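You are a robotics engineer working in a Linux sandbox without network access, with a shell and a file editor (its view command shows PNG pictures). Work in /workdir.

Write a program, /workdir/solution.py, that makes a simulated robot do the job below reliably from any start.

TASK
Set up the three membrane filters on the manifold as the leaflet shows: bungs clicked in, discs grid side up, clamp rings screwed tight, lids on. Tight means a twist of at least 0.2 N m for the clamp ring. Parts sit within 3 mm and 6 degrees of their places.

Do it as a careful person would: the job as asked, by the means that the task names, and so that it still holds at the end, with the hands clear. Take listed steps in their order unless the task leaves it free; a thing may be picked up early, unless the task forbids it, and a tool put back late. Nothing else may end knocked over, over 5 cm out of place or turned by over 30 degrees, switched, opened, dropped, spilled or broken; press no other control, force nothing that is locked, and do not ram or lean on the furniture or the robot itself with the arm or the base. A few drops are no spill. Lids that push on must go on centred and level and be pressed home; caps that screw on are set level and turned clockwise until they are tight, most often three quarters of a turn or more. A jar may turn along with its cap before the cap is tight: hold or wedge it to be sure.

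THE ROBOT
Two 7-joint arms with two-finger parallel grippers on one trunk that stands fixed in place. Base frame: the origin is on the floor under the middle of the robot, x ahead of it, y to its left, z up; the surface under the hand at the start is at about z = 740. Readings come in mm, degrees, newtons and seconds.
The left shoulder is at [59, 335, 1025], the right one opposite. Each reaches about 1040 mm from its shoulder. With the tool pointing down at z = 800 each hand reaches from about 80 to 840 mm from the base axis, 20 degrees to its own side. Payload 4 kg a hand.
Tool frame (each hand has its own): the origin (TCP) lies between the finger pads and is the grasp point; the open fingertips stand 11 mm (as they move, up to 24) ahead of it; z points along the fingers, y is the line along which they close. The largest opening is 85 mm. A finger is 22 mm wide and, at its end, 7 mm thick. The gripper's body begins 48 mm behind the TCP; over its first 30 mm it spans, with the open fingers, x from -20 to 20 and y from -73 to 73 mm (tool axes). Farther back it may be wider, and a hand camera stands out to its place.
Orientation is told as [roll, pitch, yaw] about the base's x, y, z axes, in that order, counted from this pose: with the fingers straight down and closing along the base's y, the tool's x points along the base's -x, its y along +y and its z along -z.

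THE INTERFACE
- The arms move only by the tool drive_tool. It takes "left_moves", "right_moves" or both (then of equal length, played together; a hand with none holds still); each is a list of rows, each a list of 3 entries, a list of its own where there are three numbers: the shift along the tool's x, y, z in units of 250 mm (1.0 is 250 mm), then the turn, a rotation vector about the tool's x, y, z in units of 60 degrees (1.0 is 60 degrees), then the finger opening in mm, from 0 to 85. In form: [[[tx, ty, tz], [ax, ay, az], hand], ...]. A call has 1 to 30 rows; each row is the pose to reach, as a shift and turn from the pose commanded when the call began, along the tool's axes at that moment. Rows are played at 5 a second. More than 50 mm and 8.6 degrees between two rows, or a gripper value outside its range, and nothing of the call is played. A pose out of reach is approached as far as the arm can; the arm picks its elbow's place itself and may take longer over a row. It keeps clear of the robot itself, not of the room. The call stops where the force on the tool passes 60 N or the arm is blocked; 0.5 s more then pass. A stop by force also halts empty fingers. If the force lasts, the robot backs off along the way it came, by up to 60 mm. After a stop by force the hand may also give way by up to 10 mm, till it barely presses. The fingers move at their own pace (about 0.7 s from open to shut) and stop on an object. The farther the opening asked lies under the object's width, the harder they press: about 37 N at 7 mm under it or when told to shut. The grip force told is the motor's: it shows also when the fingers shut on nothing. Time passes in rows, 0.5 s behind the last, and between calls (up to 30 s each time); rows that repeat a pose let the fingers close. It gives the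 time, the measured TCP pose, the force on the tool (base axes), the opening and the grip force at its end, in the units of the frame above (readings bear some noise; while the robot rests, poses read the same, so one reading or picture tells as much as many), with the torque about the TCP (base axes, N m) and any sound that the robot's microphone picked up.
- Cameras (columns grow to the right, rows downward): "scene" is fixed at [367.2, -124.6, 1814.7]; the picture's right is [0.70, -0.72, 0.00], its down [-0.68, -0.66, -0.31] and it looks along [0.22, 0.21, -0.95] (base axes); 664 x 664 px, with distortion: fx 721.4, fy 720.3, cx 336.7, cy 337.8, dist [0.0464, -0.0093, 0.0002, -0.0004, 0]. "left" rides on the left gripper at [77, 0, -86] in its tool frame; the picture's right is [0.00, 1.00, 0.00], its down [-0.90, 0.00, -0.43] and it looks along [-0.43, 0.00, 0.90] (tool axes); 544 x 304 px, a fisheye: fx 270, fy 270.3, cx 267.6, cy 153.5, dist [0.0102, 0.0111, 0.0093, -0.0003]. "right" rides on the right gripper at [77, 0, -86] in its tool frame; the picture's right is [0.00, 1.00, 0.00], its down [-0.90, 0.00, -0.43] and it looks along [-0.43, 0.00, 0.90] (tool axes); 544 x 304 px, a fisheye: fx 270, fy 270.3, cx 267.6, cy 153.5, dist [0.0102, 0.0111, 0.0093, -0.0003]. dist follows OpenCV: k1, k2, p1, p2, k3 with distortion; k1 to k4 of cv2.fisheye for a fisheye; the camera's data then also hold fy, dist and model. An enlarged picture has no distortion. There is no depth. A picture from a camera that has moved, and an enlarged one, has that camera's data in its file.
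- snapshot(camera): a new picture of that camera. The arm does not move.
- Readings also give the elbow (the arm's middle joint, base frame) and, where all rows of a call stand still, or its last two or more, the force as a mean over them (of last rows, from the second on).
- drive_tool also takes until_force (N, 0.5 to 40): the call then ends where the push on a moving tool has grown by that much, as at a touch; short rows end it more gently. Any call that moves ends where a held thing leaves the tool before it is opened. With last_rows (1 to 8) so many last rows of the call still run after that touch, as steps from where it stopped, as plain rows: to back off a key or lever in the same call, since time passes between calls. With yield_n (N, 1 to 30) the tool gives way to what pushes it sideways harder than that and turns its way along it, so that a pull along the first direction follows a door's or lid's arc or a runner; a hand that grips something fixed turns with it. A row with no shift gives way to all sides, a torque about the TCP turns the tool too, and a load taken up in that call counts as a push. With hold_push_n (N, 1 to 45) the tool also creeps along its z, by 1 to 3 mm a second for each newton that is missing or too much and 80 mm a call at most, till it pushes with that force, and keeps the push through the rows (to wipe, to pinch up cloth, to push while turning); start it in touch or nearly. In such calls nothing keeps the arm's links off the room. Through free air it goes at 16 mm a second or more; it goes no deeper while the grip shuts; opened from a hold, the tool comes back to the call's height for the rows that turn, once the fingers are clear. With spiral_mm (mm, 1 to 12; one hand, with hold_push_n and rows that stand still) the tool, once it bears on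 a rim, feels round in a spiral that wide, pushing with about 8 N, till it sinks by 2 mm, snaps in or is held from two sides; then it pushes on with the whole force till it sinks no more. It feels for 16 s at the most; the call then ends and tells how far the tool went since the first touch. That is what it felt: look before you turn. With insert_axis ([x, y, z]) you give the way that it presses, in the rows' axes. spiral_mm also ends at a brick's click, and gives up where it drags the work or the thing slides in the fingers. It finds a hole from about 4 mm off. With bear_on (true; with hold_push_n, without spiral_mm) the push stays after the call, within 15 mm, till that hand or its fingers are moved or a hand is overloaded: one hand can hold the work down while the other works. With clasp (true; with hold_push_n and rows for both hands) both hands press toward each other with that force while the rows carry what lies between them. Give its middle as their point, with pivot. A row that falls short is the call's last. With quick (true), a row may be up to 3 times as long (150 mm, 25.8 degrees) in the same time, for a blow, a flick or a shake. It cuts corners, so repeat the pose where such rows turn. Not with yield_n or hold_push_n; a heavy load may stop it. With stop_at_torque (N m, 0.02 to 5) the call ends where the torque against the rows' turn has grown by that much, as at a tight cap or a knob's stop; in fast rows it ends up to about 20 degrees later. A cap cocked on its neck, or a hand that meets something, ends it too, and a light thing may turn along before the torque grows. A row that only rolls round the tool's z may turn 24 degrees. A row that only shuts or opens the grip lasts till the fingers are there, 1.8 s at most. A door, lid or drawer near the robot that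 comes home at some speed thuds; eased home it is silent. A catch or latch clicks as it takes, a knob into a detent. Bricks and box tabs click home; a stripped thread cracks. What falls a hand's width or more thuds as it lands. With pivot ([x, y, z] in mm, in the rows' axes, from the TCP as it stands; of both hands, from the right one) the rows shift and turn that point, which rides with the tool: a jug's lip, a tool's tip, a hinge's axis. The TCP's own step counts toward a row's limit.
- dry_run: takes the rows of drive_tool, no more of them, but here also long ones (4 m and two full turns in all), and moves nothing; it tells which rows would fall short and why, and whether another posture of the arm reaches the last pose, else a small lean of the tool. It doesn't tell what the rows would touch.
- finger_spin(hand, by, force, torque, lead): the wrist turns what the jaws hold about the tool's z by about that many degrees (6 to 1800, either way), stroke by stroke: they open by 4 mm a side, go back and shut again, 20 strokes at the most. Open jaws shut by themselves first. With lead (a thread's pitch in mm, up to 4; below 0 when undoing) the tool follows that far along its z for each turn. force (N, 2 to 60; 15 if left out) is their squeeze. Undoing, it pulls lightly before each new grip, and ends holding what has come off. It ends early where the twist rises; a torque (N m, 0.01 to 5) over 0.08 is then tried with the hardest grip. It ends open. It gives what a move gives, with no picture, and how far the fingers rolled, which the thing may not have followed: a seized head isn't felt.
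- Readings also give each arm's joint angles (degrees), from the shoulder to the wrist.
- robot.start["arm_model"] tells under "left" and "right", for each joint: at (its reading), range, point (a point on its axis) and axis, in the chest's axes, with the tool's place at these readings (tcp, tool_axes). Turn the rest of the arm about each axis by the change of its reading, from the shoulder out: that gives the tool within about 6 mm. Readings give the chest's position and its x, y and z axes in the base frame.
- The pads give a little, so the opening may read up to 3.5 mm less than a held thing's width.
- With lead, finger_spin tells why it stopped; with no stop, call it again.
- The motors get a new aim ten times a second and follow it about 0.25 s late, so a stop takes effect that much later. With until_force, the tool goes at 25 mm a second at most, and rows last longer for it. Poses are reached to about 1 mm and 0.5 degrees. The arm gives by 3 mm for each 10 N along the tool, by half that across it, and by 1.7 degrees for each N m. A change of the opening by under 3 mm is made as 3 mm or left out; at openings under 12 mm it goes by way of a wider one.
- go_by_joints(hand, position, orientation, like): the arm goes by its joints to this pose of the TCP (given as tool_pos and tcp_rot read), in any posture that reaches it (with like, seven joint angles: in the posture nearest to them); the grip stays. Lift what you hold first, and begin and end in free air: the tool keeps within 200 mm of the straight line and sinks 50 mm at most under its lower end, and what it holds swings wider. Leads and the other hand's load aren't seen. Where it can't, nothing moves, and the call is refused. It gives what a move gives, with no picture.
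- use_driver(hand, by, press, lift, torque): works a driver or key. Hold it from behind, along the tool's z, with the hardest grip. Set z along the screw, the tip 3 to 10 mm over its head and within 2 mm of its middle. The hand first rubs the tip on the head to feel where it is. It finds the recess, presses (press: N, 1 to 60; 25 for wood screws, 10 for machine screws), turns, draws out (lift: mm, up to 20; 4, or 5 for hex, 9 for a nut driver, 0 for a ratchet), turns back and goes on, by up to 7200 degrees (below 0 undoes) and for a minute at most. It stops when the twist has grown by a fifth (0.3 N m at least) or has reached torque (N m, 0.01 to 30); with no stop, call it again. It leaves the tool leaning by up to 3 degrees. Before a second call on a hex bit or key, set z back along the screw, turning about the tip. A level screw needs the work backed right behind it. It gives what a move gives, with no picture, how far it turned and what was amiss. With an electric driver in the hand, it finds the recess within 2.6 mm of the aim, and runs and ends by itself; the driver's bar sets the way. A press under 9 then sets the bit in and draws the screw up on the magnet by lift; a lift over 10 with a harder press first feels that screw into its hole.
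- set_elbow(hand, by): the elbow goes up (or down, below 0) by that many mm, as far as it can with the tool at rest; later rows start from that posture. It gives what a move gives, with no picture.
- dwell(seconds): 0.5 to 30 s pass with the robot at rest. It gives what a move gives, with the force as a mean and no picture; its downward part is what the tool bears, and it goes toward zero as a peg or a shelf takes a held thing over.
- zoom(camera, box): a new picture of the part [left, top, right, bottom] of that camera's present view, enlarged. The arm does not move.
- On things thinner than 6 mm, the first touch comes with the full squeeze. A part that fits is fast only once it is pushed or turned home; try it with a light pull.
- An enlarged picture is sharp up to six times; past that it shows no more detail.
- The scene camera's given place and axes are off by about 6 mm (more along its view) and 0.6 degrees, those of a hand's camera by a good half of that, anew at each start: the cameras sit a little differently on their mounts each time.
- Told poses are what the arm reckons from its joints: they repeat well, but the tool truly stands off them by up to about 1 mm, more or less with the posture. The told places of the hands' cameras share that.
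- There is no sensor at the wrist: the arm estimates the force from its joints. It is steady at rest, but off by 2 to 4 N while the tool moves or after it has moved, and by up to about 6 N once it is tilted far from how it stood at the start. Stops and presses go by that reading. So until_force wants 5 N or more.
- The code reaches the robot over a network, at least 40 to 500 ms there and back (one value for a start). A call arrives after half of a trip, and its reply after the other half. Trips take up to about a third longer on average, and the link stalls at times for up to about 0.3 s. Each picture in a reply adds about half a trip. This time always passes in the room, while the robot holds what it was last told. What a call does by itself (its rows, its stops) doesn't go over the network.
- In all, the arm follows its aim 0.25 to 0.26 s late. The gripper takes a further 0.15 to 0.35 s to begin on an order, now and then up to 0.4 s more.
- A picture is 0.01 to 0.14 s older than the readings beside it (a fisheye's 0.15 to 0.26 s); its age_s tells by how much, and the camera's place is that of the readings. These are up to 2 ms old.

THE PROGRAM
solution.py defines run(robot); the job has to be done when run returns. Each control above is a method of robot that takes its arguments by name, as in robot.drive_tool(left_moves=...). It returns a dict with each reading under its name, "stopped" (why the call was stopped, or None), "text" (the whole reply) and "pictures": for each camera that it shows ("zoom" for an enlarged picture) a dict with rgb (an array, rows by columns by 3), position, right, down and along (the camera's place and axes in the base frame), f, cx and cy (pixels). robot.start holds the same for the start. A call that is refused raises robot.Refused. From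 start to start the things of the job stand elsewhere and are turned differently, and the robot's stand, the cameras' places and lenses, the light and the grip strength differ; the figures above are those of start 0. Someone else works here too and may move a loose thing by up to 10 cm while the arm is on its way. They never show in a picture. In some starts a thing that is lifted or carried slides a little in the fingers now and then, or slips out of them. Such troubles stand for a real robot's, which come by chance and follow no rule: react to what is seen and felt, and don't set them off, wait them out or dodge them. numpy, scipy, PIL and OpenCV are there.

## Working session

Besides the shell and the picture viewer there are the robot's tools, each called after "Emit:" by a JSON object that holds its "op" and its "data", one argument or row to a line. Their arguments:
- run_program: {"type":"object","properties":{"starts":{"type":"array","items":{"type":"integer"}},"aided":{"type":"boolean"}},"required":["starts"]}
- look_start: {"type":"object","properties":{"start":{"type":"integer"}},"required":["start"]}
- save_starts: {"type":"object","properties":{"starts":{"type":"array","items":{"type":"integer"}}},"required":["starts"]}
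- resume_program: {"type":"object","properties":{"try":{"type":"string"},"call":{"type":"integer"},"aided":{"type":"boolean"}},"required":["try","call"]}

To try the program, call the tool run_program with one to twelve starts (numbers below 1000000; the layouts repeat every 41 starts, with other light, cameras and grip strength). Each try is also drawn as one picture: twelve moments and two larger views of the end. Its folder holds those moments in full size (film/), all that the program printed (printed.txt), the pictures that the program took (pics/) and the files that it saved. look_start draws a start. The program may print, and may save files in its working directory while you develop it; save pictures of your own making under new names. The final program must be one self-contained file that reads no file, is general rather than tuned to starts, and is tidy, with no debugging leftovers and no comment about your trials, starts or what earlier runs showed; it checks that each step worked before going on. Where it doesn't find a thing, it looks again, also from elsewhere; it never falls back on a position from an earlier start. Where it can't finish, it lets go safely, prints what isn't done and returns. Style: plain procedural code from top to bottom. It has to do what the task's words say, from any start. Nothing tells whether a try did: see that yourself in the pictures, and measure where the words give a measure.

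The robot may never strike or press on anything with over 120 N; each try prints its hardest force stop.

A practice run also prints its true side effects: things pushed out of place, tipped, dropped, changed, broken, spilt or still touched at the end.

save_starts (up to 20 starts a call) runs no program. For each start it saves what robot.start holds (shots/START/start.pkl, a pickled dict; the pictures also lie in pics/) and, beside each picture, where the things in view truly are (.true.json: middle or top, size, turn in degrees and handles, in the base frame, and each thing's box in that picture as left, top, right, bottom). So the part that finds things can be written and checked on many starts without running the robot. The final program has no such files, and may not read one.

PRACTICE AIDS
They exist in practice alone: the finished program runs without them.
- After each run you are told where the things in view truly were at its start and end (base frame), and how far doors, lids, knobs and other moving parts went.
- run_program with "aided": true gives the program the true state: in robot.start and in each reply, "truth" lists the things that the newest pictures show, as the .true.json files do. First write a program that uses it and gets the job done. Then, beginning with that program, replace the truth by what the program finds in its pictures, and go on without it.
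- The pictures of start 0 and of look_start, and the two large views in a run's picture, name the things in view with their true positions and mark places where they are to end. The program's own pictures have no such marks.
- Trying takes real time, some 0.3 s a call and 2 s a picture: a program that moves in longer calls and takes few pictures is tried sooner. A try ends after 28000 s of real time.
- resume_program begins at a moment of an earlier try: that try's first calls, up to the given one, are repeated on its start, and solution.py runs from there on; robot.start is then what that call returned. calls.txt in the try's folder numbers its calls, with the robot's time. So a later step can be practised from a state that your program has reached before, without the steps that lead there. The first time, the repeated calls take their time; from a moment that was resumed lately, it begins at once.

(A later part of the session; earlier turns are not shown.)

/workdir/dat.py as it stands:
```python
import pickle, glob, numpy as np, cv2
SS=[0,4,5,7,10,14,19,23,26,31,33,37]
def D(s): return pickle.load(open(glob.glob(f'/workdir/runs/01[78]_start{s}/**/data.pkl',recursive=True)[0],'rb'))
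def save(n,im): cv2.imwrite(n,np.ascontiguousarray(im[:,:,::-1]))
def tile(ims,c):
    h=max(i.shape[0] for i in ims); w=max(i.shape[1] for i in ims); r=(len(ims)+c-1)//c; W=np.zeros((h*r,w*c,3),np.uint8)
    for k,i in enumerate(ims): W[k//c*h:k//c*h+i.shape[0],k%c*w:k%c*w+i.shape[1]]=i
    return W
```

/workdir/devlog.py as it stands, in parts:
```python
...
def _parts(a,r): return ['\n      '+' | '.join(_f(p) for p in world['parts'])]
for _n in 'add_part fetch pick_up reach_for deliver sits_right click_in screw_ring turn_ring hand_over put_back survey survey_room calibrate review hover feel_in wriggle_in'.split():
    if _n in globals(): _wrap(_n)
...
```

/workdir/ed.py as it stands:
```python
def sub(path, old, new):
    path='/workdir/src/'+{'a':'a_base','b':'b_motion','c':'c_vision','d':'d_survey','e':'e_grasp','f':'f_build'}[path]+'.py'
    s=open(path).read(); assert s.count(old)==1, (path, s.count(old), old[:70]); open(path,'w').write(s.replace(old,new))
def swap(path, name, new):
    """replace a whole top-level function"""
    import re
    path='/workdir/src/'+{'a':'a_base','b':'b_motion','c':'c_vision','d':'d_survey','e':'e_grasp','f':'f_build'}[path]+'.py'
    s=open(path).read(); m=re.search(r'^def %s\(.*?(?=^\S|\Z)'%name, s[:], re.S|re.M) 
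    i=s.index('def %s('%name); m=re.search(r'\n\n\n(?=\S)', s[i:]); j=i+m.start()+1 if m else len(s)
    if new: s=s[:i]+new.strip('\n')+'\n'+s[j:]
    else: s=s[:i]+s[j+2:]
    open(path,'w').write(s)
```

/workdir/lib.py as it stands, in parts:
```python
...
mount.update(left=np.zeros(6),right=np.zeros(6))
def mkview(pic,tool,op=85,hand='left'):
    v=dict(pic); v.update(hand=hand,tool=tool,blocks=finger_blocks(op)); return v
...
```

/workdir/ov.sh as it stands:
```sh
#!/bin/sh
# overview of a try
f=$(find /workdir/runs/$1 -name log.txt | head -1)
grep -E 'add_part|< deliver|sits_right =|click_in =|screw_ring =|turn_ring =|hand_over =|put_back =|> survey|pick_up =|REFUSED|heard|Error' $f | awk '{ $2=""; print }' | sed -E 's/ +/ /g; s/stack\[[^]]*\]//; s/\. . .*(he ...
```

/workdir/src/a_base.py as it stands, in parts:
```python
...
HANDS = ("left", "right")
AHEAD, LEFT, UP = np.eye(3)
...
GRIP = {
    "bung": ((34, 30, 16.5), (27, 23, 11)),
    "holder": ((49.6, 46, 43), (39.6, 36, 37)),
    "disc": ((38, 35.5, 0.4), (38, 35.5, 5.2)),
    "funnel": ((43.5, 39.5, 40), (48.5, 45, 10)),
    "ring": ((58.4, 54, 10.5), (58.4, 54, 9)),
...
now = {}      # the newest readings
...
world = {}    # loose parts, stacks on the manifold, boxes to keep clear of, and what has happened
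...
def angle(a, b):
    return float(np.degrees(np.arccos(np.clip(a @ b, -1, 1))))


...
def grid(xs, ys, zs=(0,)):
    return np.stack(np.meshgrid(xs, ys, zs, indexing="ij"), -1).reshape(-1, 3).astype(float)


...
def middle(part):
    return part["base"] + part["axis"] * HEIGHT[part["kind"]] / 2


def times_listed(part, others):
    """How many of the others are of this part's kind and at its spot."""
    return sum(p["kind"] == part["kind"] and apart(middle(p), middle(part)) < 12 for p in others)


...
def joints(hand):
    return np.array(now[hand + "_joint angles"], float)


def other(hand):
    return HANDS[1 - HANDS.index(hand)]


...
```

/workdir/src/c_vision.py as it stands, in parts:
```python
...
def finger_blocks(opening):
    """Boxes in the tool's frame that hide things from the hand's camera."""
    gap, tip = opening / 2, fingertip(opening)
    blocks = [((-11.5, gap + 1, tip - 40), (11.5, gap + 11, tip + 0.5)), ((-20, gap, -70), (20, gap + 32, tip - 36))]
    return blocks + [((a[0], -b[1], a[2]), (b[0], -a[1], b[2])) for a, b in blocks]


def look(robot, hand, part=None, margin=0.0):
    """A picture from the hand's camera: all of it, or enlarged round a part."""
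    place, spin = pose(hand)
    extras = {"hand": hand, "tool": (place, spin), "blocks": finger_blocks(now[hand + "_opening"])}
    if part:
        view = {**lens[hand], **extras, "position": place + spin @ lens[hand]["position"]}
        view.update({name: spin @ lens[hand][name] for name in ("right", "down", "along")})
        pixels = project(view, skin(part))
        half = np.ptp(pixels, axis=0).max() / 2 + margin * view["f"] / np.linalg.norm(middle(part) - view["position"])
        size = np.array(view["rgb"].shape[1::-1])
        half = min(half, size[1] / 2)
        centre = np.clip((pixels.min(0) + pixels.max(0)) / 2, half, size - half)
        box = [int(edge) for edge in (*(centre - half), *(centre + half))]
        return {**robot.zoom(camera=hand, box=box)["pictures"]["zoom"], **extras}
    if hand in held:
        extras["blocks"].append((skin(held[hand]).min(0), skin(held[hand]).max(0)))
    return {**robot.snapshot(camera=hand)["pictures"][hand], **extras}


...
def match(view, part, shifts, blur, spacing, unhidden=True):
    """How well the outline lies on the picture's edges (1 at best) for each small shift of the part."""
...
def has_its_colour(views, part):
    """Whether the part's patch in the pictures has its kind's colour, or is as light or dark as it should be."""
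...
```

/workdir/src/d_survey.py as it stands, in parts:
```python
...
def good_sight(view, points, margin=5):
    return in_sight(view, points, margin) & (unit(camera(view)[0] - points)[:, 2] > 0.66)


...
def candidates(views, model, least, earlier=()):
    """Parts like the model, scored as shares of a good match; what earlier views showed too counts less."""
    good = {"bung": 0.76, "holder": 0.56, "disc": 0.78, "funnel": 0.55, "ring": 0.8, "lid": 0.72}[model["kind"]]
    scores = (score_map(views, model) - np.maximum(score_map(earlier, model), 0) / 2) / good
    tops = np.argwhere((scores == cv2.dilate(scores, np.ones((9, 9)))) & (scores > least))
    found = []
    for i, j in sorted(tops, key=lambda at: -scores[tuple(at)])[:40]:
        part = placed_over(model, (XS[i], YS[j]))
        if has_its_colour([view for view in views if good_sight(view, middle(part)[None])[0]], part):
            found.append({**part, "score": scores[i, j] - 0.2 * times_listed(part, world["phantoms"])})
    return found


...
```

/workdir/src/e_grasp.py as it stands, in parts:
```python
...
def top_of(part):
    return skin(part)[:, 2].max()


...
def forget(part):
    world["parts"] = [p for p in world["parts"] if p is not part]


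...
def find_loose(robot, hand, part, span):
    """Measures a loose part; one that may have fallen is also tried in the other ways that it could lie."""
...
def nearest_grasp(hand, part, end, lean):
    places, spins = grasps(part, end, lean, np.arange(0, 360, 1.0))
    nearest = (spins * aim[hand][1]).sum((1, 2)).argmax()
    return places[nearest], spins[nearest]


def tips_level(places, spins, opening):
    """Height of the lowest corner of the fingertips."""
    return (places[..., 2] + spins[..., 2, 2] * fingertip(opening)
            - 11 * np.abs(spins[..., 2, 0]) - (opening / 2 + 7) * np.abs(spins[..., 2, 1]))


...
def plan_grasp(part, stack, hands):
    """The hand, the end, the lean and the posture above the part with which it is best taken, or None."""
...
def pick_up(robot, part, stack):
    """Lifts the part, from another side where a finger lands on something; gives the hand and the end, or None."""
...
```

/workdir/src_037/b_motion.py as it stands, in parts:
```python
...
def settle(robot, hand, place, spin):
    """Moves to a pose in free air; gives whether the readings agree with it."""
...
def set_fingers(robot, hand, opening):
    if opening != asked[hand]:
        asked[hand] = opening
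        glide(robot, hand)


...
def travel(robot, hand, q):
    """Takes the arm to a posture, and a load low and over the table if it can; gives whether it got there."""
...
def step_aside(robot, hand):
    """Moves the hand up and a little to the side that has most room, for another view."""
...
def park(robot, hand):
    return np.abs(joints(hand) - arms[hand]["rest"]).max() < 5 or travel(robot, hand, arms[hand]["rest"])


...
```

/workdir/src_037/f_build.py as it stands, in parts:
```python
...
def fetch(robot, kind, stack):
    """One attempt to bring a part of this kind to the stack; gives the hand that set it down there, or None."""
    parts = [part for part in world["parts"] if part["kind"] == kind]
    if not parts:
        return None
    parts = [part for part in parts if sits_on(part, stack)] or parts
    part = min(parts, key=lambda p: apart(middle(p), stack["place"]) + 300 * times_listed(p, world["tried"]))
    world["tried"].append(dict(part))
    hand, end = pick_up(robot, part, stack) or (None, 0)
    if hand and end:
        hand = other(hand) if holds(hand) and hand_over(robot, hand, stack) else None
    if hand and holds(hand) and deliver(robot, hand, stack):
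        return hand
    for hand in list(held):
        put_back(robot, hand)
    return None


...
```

View /workdir/runs/038_start228/film.png

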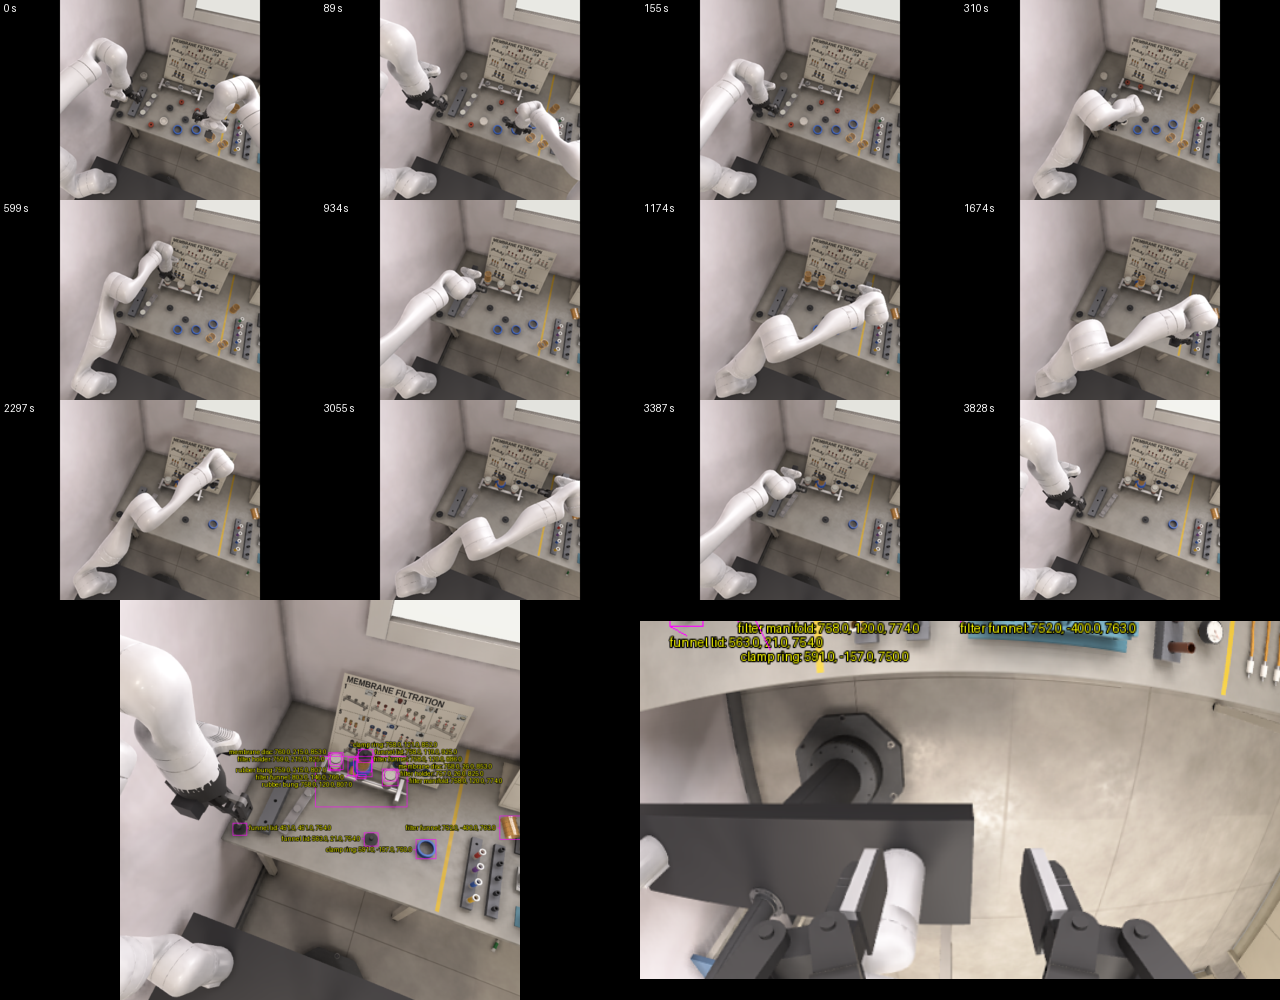

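```bash
cd /workdir; awk '$1>=742 && $1<=762 && $1 ~ /^[0-9]+$/' runs/038_start228/log.txt | grep -v locate | cut -c1-200; awk '$1>=819 && $1<=900 && $1 ~ /^[0-9]+$/' runs/038_start228/log.txt | grep -v "survey\|find_\|fetch\|pick_up\|review" | sed -E 's/\{\} //; s/ +/ /g; s/\(\[[^)]*\)/H/; s/stack\[[^]]*\]//' | cut -c1-170 | awk '$1<=831 || $1>=872' 
```

```text
 742 1326.4   < sits_right = False
 743 1326.4   . d l [756.9, 5.9, 1002.6] [0.0, 24.0, -179.9] F [-0.5, 0.2, 1.8] op 69.9 0.1 q3 -0.3 
 744 1329.5    < shows_grid {} disc@[758.9 25.9 850.0]^[-0.0 0.0] sh0.75 = True
 744 1329.5   < measure_stack  left disc stack[758.9 25.9 0.0] = True
 744 1329.5  < review = None
 744 1329.5  > fetch  funnel stack[758.9 25.9 0.0]
 744 1329.5   > pick_up  funnel@[799.0 202.0 804.0]^[0.0 0.0]v sc0.43 stack[758.9 25.9 0.0]
 744 1329.5    > reach_for  funnel@[799.0 202.0 804.0]^[0.0 0.0]v sc0.43 stack[758.9 25.9 0.0]
 744 1329.5     < plan_grasp funnel@[799.0 202.0 804.0]^[0.0 0.0]v sc0.43 stack[758.9 25.9 0.0] (left,right) = (left,1,75,[-3.5 59.2 0.0 100.6 38.7 -58.6 -12.9])
 745 1329.5      . g r [340.2, -430.2, 1120.2] [-0.1, -0.1, -179.9] F [-1.5, -0.2, 2.1] op 69.9 0.1 q3 6.3 
 745 1331.3     < travel  right [-19.9 -2.2 0.0 95.1 -0.0 87.2 19.9] = True
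 746 1331.3     . d l [756.8, 5.9, 1002.6] [0.0, 23.9, -179.9] F [-0.4, 0.2, 1.8] op 63.2 0.1 q3 -0.3 
 747 1332.6      . g l [892.2, 175.1, 1005.0] [-6.0, 54.4, 168.2] F [-1.8, 0.2, 0.7] op 63.2 0.0 q3 0.8 
 748 1336.5      . g l [870.3, 210.5, 1012.0] [-9.4, 65.0, 154.4] F [0.2, -0.6, 1.8] op 63.2 0.0 q3 -0.8 
 749 1338.8      . g l [787.1, 208.7, 1025.0] [-0.4, 75.3, 149.7] F [-0.7, 0.2, 1.2] op 63.2 0.0 q3 -2.2 
 750 1341.2      . d l [786.7, 208.9, 862.4] [-0.3, 75.1, 149.7] F [-0.4, -2.1, 1.8] op 63.2 0.3 q3 0.2 
 750 1343.7     < travel  left [-3.5 59.2 0.0 100.6 38.7 -58.6 -12.9] = True
 751 1343.7     . d l [787.2, 207.8, 864.4] [-0.3, 75.0, 149.8] F [-0.3, -0.5, 0.9] op 63.2 0.0 q3 0.2 
 753 1345.4      . d l [767.0, 208.7, 889.9] [-0.4, 75.0, 149.7] F [0.7, -0.2, -0.4] op 63.2 0.0 q3 -0.1 
 753 1349.8     < step_aside  left = None
 754 1349.8     . d l [767.5, 208.5, 890.0] [-0.3, 75.1, 149.7] F [1.5, -0.2, -0.7] op 63.2 0.1 q3 -0.1 
 755 1350.8    < reach_for = None
 755 1350.8   < pick_up = None
 755 1350.8  < fetch = None
 755 1350.8  > survey 
 756 1350.8    . g r [340.3, -430.2, 1120.2] [-0.1, -0.1, -179.9] F [0.1, -0.2, 2.1] op 69.9 0.1 q3 6.3 
 756 1355.6   < travel  right [-19.9 -2.2 0.0 95.1 -0.0 87.2 19.9] = True
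 757 1355.6   . d l [767.5, 208.5, 890.1] [-0.4, 75.1, 149.7] F [1.5, -0.2, -0.7] op 85.3 0.1 q3 -0.1 
 758 1357.2    . d l [767.0, 208.1, 1000.2] [-0.3, 74.9, 149.8] F [-0.5, 0.3, -0.3] op 85.3 0.0 q3 -1.5 
 759 1358.5    . g l [759.1, 301.4, 992.5] [-13.4, 58.0, 154.7] F [-0.4, -0.3, 0.9] op 85.3 0.0 q3 -1.6 
 760 1361.0    . g l [680.8, 363.6, 992.1] [-13.0, 40.4, 168.2] F [0.4, -1.4, 2.3] op 85.3 0.0 q3 0.1 
 761 1363.4    . g l [399.8, 320.0, 1040.3] [-0.3, 0.2, -180.0] F [-0.1, 0.3, 0.6] op 85.3 0.0 q3 -4.2 
 761 1367.3   < travel  left [1.5 5.5 0.0 101.9 -0.0 72.6 -1.5] = True
 819 1504.6 < locate disc@[758.0 26.1 850.0]^[0.0 0.0] 8 0.50 = disc@[759.0 26.3 850.1]^[-0.0 0.0] sh0.75 #180
 819 1504.6 < shows_grid disc@[759.0 26.3 850.1]^[-0.0 0.0] sh0.75 = True
 819 1504.6 < measure_stack left disc  = True
 819 1504.6 > reach_for funnel@[855.5 351.6 764.6]^[50.0 -40.0]v sc0.63 
 819 1504.6 < plan_grasp funnel@[855.5 351.6 764.6]^[50.0 -40.0]v sc0.63  (left,right) = (left,1,-60,[-6.0 56.0 0.0 58.6 -17.7 37.0 61.7])
 820 1504.6 . g r [340.2, -430.2, 1120.2] [-0.1, -0.1, -179.9] F [-1.2, -0.3, 3.4] op 69.9 0.0 q3 6.3 
 820 1506.4 < travel right [-19.9 -2.2 0.0 95.1 -0.0 87.2 19.9] = True
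 821 1506.4 . d l [752.0, 6.1, 1002.5] [-0.1, 24.0, 179.8] F [-1.3, 0.2, 1.9] op 63.2 0.1 q3 -0.7 
 822 1507.7 . d l [751.8, 6.1, 1035.6] [-0.2, 23.9, 179.7] F [-0.7, -1.4, -0.2] op 63.2 0.0 q3 -0.7 
 823 1508.6 . g l [847.1, 354.1, 935.7] [-16.8, 26.8, 132.0] F [-2.5, -1.0, 1.7] op 63.2 0.1 q3 -2.1 
 824 1513.9 . d l [847.2, 355.3, 865.4] [-16.9, 26.9, 132.0] F [-1.0, 1.1, 2.5] op 63.2 0.0 q3 -3.7 
 824 1515.0 < travel left [-6.0 56.0 0.0 58.6 -17.7 37.0 61.7] = True
 825 1515.0 . d l [846.9, 353.9, 865.4] [-16.8, 26.8, 132.0] F [-0.3, 0.7, 2.7] op 63.2 0.0 q3 -3.7 
 826 1515.9 < locate funnel@[855.5 351.6 764.6]^[50.0 -40.0]v sc0.63 14 1 = None #181
 826 1515.9 < locate funnel@[855.5 351.6 764.6]^[50.0 -40.0]v sc0.63 14 30 H = None #182
 826 1515.9 < locate funnel@[886.6 373.6 764.4]^[-45.0 -45.0] 4 12 H = None #183
 826 1515.9 < locate funnel@[880.0 341.9 763.5]^[-0.0 -75.0] 4 12 H = None #184
 826 1515.9 < locate funnel@[868.0 338.9 763.5]^[14.5 -68.9] 4 12 H = None #185
 826 1515.9 < locate funnel@[882.0 278.1 777.8]^[0.0 75.0]v 4 12 H = None #186
 827 1515.9 . d l [861.0, 340.3, 890.3] [-16.8, 26.8, 132.0] F [-0.6, -0.5, 1.4] op 63.2 0.1 q3 -0.8 
 827 1521.3 < step_aside left = None
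 828 1521.3 . d l [860.9, 340.3, 890.1] [-16.8, 26.8, 132.0] F [-0.6, -0.4, 1.4] op 63.2 0.0 q3 -0.8 
 829 1522.2 < locate funnel@[855.5 351.6 764.6]^[50.0 -40.0]v sc0.63 14 1 = None #187
 829 1522.2 < locate funnel@[855.5 351.6 764.6]^[50.0 -40.0]v sc0.63 14 30 H = None #188
 829 1522.2 < locate funnel@[882.6 375.6 764.4]^[-45.0 -45.0] 4 12 H = None #189
 829 1522.2 < locate funnel@[877.9 370.9 763.5]^[-43.1 -43.1] 4 12 H = None #190
 829 1522.2 < locate funnel@[898.3 341.9 764.4]^[-15.0 -75.0] 4 12 H = None #191
 829 1522.2 < locate funnel@[882.0 343.0 764.4]^[-0.0 -90.0] 4 12 H = None #192
 829 1522.2 < reach_for = None
 830 1522.2 . g r [340.3, -430.1, 1120.2] [-0.1, -0.1, -179.9] F [-1.0, 0.0, 3.0] op 69.9 0.1 q3 6.3 
 830 1526.9 < travel right [-19.9 -2.2 0.0 95.1 -0.0 87.2 19.9] = True
 831 1526.9 . d l [861.0, 340.3, 890.2] [-16.8, 26.8, 131.5] F [-0.6, -0.4, 0.9] op 85.3 0.0 q3 -1.2 
 872 1615.7 . d l [478.8, 48.5, 771.5] [-0.1, 11.9, 90.2] F [-1.0, -0.2, 2.4] op 73.2 0.1 q3 -4.1 
 872 1616.6 < feel_along left [478.6 49.1 771.9] [-0.0 -0.0 -1.0] (4,0) 8 = -0.41
 873 1616.6 . d l [478.7, 48.7, 771.8] [-0.1, 11.9, 90.2] F [-1.2, -0.2, 2.6] op 58.9 29.4 q3 -4.1 
 873 1618.1 < close_on left ring@[478.6 49.9 740.1]^[-0.1 -0.2] sh0.79 sc1.07 0 = True
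 874 1618.1 . d l [478.4, 49.0, 847.1] [-0.2, 11.9, 90.2] F [-0.2, -0.6, -0.3] op 58.9 29.8 q3 -1.7 
 874 1619.8 > deliver left 
 875 1619.8 . g l [632.5, 108.5, 922.7] [0.6, 12.1, 118.9] F [-1.5, 0.7, 1.1] op 58.9 29.8 q3 0.2 
 876 1622.0 . g l [732.9, 232.9, 1011.9] [0.2, 12.0, 149.7] F [-0.4, -1.5, 1.7] op 58.9 30.1 q3 0.5 
 877 1624.1 . d l [733.1, 232.4, 977.2] [0.1, 12.0, 149.7] F [0.6, -0.3, 1.5] op 58.9 29.4 q3 0.3 
 877 1625.2 < travel left [5.9 47.0 0.0 48.7 -5.1 73.3 25.3] = True
 878 1625.2 . d l [733.1, 232.4, 977.6] [0.1, 12.0, 149.7] F [0.7, -0.3, 2.0] op 58.9 29.6 q3 0.3 
 879 1626.1 < locate ring@[732.1 232.9 945.5]^[0.1 0.1] 5 4 = ring@[732.4 233.4 946.1]^[-0.0 -0.2] sh0.61 #200
 879 1626.1 < locate ring@[732.1 232.9 945.5]^[0.1 0.1] 14 30 H = ring@[732.4 233.4 946.1]^[-0.0 -0.2] sh0.61 #201
 879 1626.1 < measure_load left = 0.17
 880 1626.1 < locate funnel@[768.0 212.9 854.0]^[0.0 0.0] 8 0.50 = funnel@[767.8 211.1 854.2]^[0.0 -0.0] sh0.53 #202
 880 1626.1 < measure_stack left funnel  = True
 881 1626.1 . d l [769.1, 209.8, 967.3] [0.1, 11.9, 149.6] F [0.6, -0.4, 0.4] op 58.9 29.5 q3 0.8 
 881 1628.5 > feel_in left [768.5 210.2 881.5] 68.00
 882 1628.5 . d l [768.5, 209.5, 934.2] [0.2, 12.0, 149.7] F [0.4, 0.8, 1.9] op 58.9 29.6 q3 0.6 
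 883 1630.7 . d l [769.6, 209.6, 883.4] [-0.5, 12.3, 149.4] F [0.2, 0.3, 1.9] op 58.9 30.3 q3 0.4 TOUCH
 884 1634.3 . d l [770.0, 210.0, 882.8] [-0.1, 12.5, 149.5] F [0.5, -0.6, 7.1] op 58.9 30.3 q3 0.2 
 884 1635.5 < feel_along left [768.5 210.2 881.5] [-0.0 -0.0 -1.0] (53,-4) 6 = 1.31
 884 1635.5 < feel_in = True
 885 1635.5 . d l [769.9, 210.0, 882.5] [-0.1, 12.5, 149.5] F [-0.5, -1.1, 1.6] op 68.9 0.0 q3 0.2 
 886 1637.0 . d l [768.6, 209.5, 956.6] [0.2, 12.2, 149.5] F [-0.5, -1.8, 2.3] op 68.9 0.1 q3 0.2 
 886 1639.0 < deliver = True
 886 1639.0 > sits_right left ring 
 887 1639.0 . d l [768.9, 209.5, 956.0] [0.2, 12.2, 149.5] F [-0.4, -1.7, 2.2] op 68.9 0.1 q3 0.2 
 888 1639.9 . d l [768.9, 209.5, 956.1] [0.2, 12.2, 149.5] F [-0.4, -1.7, 2.2] op 68.9 0.0 q3 0.2 
 889 1640.8 < locate ring@[767.9 211.1 850.0]^[0.0 0.0] 4 2 () = ring@[765.4 212.7 853.6]^[-1.0 -0.4] sh0.36 #203
 889 1640.8 < locate ring@[767.9 211.1 850.0]^[0.0 0.0] 14 30 H = ring@[759.9 215.7 856.7]^[22.2 -12.7] sh0.39 #204
 890 1640.8 . d l [754.1, 224.2, 981.9] [0.2, 12.3, 149.6] F [-0.7, -1.0, 1.9] op 68.9 0.1 q3 -0.1 
 890 1644.0 < step_aside left = None
 891 1644.0 . d l [754.2, 223.5, 981.3] [0.2, 12.2, 149.6] F [0.0, -0.5, 1.7] op 68.9 0.0 q3 0.0 
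 892 1645.0 < locate ring@[767.9 211.1 850.0]^[0.0 0.0] 4 2 () = None #205
 892 1645.0 < locate ring@[767.9 211.1 850.0]^[0.0 0.0] 14 30 H = ring@[761.7 216.0 856.9]^[9.4 -7.5] sh0.46 #206
 892 1645.0 < sits_right = False
 892 1645.0 > reach_for ring@[761.7 216.0 856.9]^[9.4 -7.5] sh0.46 
 892 1645.0 < plan_grasp ring@[761.7 216.0 856.9]^[9.4 -7.5] sh0.46  (left,right) = (left,0,24,[6.7 55.5 0.0 36.5 -6.4 78.0 32.7])
 893 1645.0 . g r [340.3, -430.1, 1120.2] [-0.1, -0.1, -179.9] F [-0.9, -0.5, 1.8] op 69.9 0.0 q3 6.3 
 893 1648.3 < travel right [-19.9 -2.2 0.0 95.1 -0.0 87.2 19.9] = True
 894 1648.3 . d l [754.2, 223.5, 981.3] [0.2, 12.2, 149.6] F [0.0, -0.5, 1.7] op 72.9 0.0 q3 0.0 
 895 1649.7 . g l [766.2, 212.3, 948.3] [-0.1, 11.7, 141.4] F [-0.3, -0.6, 1.5] op 72.9 0.0 q3 -1.8 
 895 1651.1 < travel left [6.7 55.5 0.0 36.5 -6.4 78.0 32.7] = True
 896 1651.1 . d l [766.0, 212.3, 949.0] [-0.1, 11.7, 141.4] F [0.0, -0.4, 1.4] op 72.9 0.1 q3 -1.8 
 897 1652.0 < locate ring@[761.7 216.0 856.9]^[9.4 -7.5] sh0.46 14 1 = None #207
 897 1652.0 < locate ring@[761.7 216.0 856.9]^[9.4 -7.5] sh0.46 14 30 H = ring@[760.1 215.8 855.9]^[20.0 -15.1] sh0.42 #208
 897 1652.0 < locate ring@[739.9 232.2 767.0]^[-3.3 14.6]v 4 12 H = ring@[736.7 233.0 765.5]^[-3.0 16.4]v sh0.53 #209
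 897 1652.0 < locate ring@[737.8 232.7 767.0]^[9.3 11.7]v 4 12 H = ring@[734.7 231.5 760.8]^[2.8 25.5]v sh0.55 #210
 897 1652.0 < locate ring@[738.8 234.7 767.0]^[15.0 0.0]v 4 12 H = ring@[737.2 233.8 764.6]^[2.3 3.5]v sh0.53 #211
 897 1652.0 < locate ring@[737.8 232.7 767.0]^[9.3 -11.7]v 4 12 H = ring@[737.4 235.6 759.4]^[-4.0 3.4]v sh0.55 #212
 898 1652.0 . d l [751.8, 226.7, 972.2] [0.0, 11.7, 141.4] F [0.4, 0.7, 0.6] op 72.9 0.0 q3 -2.1 
 898 1656.4 < step_aside left = None
 899 1656.4 . d l [752.0, 226.7, 974.0] [-0.1, 11.7, 141.4] F [0.1, 0.6, 1.0] op 72.9 0.1 q3 -2.1 
 900 1657.3 < locate ring@[761.7 216.0 856.9]^[9.4 -7.5] sh0.46 14 1 = ring@[760.7 215.4 855.9]^[9.4 -7.5] sh0.42 #213
 900 1657.3 < locate ring@[761.7 216.0 856.9]^[9.4 -7.5] sh0.46 14 30 H = ring@[759.7 215.7 856.6]^[13.0 -8.5] sh0.46 #214
 900 1657.3 < locate ring@[743.8 228.7 746.7]^[9.3 -11.7] 4 12 H = ring@[744.0 227.8 757.0]^[-1.0 -4.2] sh0.49 #215
 900 1657.3 < locate ring@[745.4 226.7 740.0]^[0.0 0.0] 4 12 H = ring@[741.1 227.1 730.9]^[10.8 3.9] sh0.61 #216
 900 1657.3 < locate ring@[742.8 226.7 746.7]^[15.0 0.0] 4 12 H = ring@[748.3 226.4 758.8]^[16.7 -2.7] sh0.52 #217
 900 1657.3 < locate ring@[745.9 224.2 767.0]^[-3.3 14.6]v 4 12 H = ring@[743.8 223.6 749.4]^[-3.5 26.3]v sh0.53 #218
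 900 1657.3 < reach_for = None
```

```bash
cd /workdir; cp -r src src_038; python3 - <<'E'
from ed import *
sub('c','''    extras = {"hand": hand, "tool": (place, spin), "blocks": finger_blocks(now[hand + "_opening"])}
''','''    blocks = finger_blocks(now[hand + "_opening"])
    extras = {"hand": hand, "joints": joints(hand), "tool": (place, spin), "blocks": blocks}
''')
sub('c','''        extras["blocks"].append(''','''        blocks.append(''')
sub('d','''        if has_its_colour([view for view in views if good_sight(view, middle(part)[None])[0]], part):
            found.append({**part, "score": scores[i, j] - 0.2 * times_listed(part, world["phantoms"])})
''','''        seen_in = [view for view in views if good_sight(view, middle(part)[None])[0]]
        if has_its_colour(seen_in, part):
            best = max(seen_in, key=lambda view: match(view, part, grid((-2, 0, 2), (-2, 0, 2)), 1.0, 5).max())
            doubt = 0.2 * times_listed(part, world["phantoms"])
            found.append({**part, "score": scores[i, j] - doubt, "seen_from": best["joints"]})
''')
swap('e','reach_for','''def inspect(robot, hand, part, span):
    """Measures a loose part anew, if need be from two places; gives how far it was off and askew, or None."""
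    seen = find_loose(robot, hand, part, span)
    if not seen:
        step_aside(robot, hand)
        seen = find_loose(robot, hand, part, 14)
    if not seen:
        forget(part)
        world["phantoms"].append(part)
        return None
    shift, tilt = np.linalg.norm(middle(seen) - middle(part)), angle(seen["axis"], part["axis"])
    part.update(seen)
    return shift, tilt


def is_there(robot, part):
    """Looks at a doubtful find from high above, before a hand goes down beside other things for it."""
    if part["axis"][2] > 0.99 or part.get("score", 1) > 0.85:
        return True
    return park(robot, "right") and travel(robot, "left", part["seen_from"]) and inspect(robot, "left", part, 14)


def reach_for(robot, part, stack):
    """Brings the open fingers just above the part, measured from there; gives the hand, end and lean, or None."""
    hands = list(HANDS)
    for _ in range(5):
        plan = plan_grasp(part, stack, hands)
        if not plan:
            return None
        hand, end, lean, q = plan
        width = GRIP[part["kind"]][end][0]
        park(robot, other(hand))
        set_fingers(robot, hand, width + 14)
        if not travel(robot, hand, q):
            hands.remove(hand)
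            continue
        for span in (14, 6, 6):
            change = inspect(robot, hand, part, span)
            if not change:
                return None
            shift, tilt = change
            if shift > 9 or tilt > 10:
                break
            place, spin = nearest_grasp(hand, part, end, lean)
            settle(robot, hand, place + (top_of(part) + 6 - tips_level(place, spin, width)) * UP, spin)
            if span < 14 and shift < 3.5:
                return hand, end, lean
    return None
''')
sub('f','''    hand, end = pick_up(robot, part, stack) or (None, 0)
''','''    hand, end = is_there(robot, part) and pick_up(robot, part, stack) or (None, 0)
''')
E
sed -i "s/def mkview(pic,tool,op=85,hand='left'):/def mkview(pic,tool,op=85,hand='left'):/" lib.py; sed -i "s/for _n in 'add_part fetch pick_up/for _n in 'add_part fetch is_there pick_up/" devlog.py; sed -i 's/hand_over =|/hand_over =|is_there = (None|False|\\()|/' ov.sh; grep -n "joints\|def look" fake.py | head; awk 'length>120' src/*.py
```

```text
10:        hand='left' if 'left_moves' in k else 'right'; rows=k[hand+'_moves']; p,R=aim[hand]; q=joints(hand); text=''
18:    def go_by_joints(s,hand,position,orientation,like):
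19:        s.t+=1.5+np.abs(np.array(like)-joints(hand)).max()/40; s.legs+=1
```

```bash
cd /workdir; ls; cat mk.sh; wc -l src/*; cat exp.py
```

```text
__pycache__
bench.pkl
bench0.py
bench1.py
bench2.py
bench3.py
bench4.py
bench5.py
bench6.py
bench7.py
dat.py
devlog.py
ed.py
exp.py
expbase.py
fake.py
geo.py
lg.sh
lib.py
lib0.py
m1.png
m2.png
m3.png
mk.sh
mont.py
mounts.pkl
o0
o1
obs.pkl
odd.sh
ov.sh
pics
pk.pkl
pm.py
runs
shots
solution.py
src
src_018
src_021
src_023
src_026
src_030
src_037
src_038
start0
t1.py
t10.py
t11.py
t12.py
t13.py
t14.py
t15.py
t16.py
t17.py
t2.py
t3.py
t4.py
t5.py
t6.py
t7.py
t8.py
t9.py
truth.py
#!/bin/sh
cat /workdir/src/[a-z]_*.py > /workdir/solution.py
[ "$1" = final ] || cat /workdir/devlog.py $1 >> /workdir/solution.py
python -m py_compile /workdir/solution.py && wc -l /workdir/solution.py
  249 src/a_base.py
  266 src/b_motion.py
  249 src/c_vision.py
  238 src/d_survey.py
  293 src/e_grasp.py
  358 src/f_build.py
 1653 total

_LIMIT[0]=4500
_rng=np.random.default_rng(); _drops=[0]
def _drop(robot,hand):
    _drops[0]+=1; a=asked[hand]; _log('heard FORCED DROP',held[hand]['kind']); print('drop',held[hand]['kind'],end='; ')
    set_fingers(robot,hand,a+12); set_fingers(robot,hand,a)
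_pu=pick_up
def pick_up(robot,part,stack):
    r=_pu(robot,part,stack)
    if r and holds(r[0]) and _drops[0]<4 and not r[1] and _rng.random()<(0.4 if part['kind']=='disc' else 0.16): _drop(robot,r[0])
    return r
```

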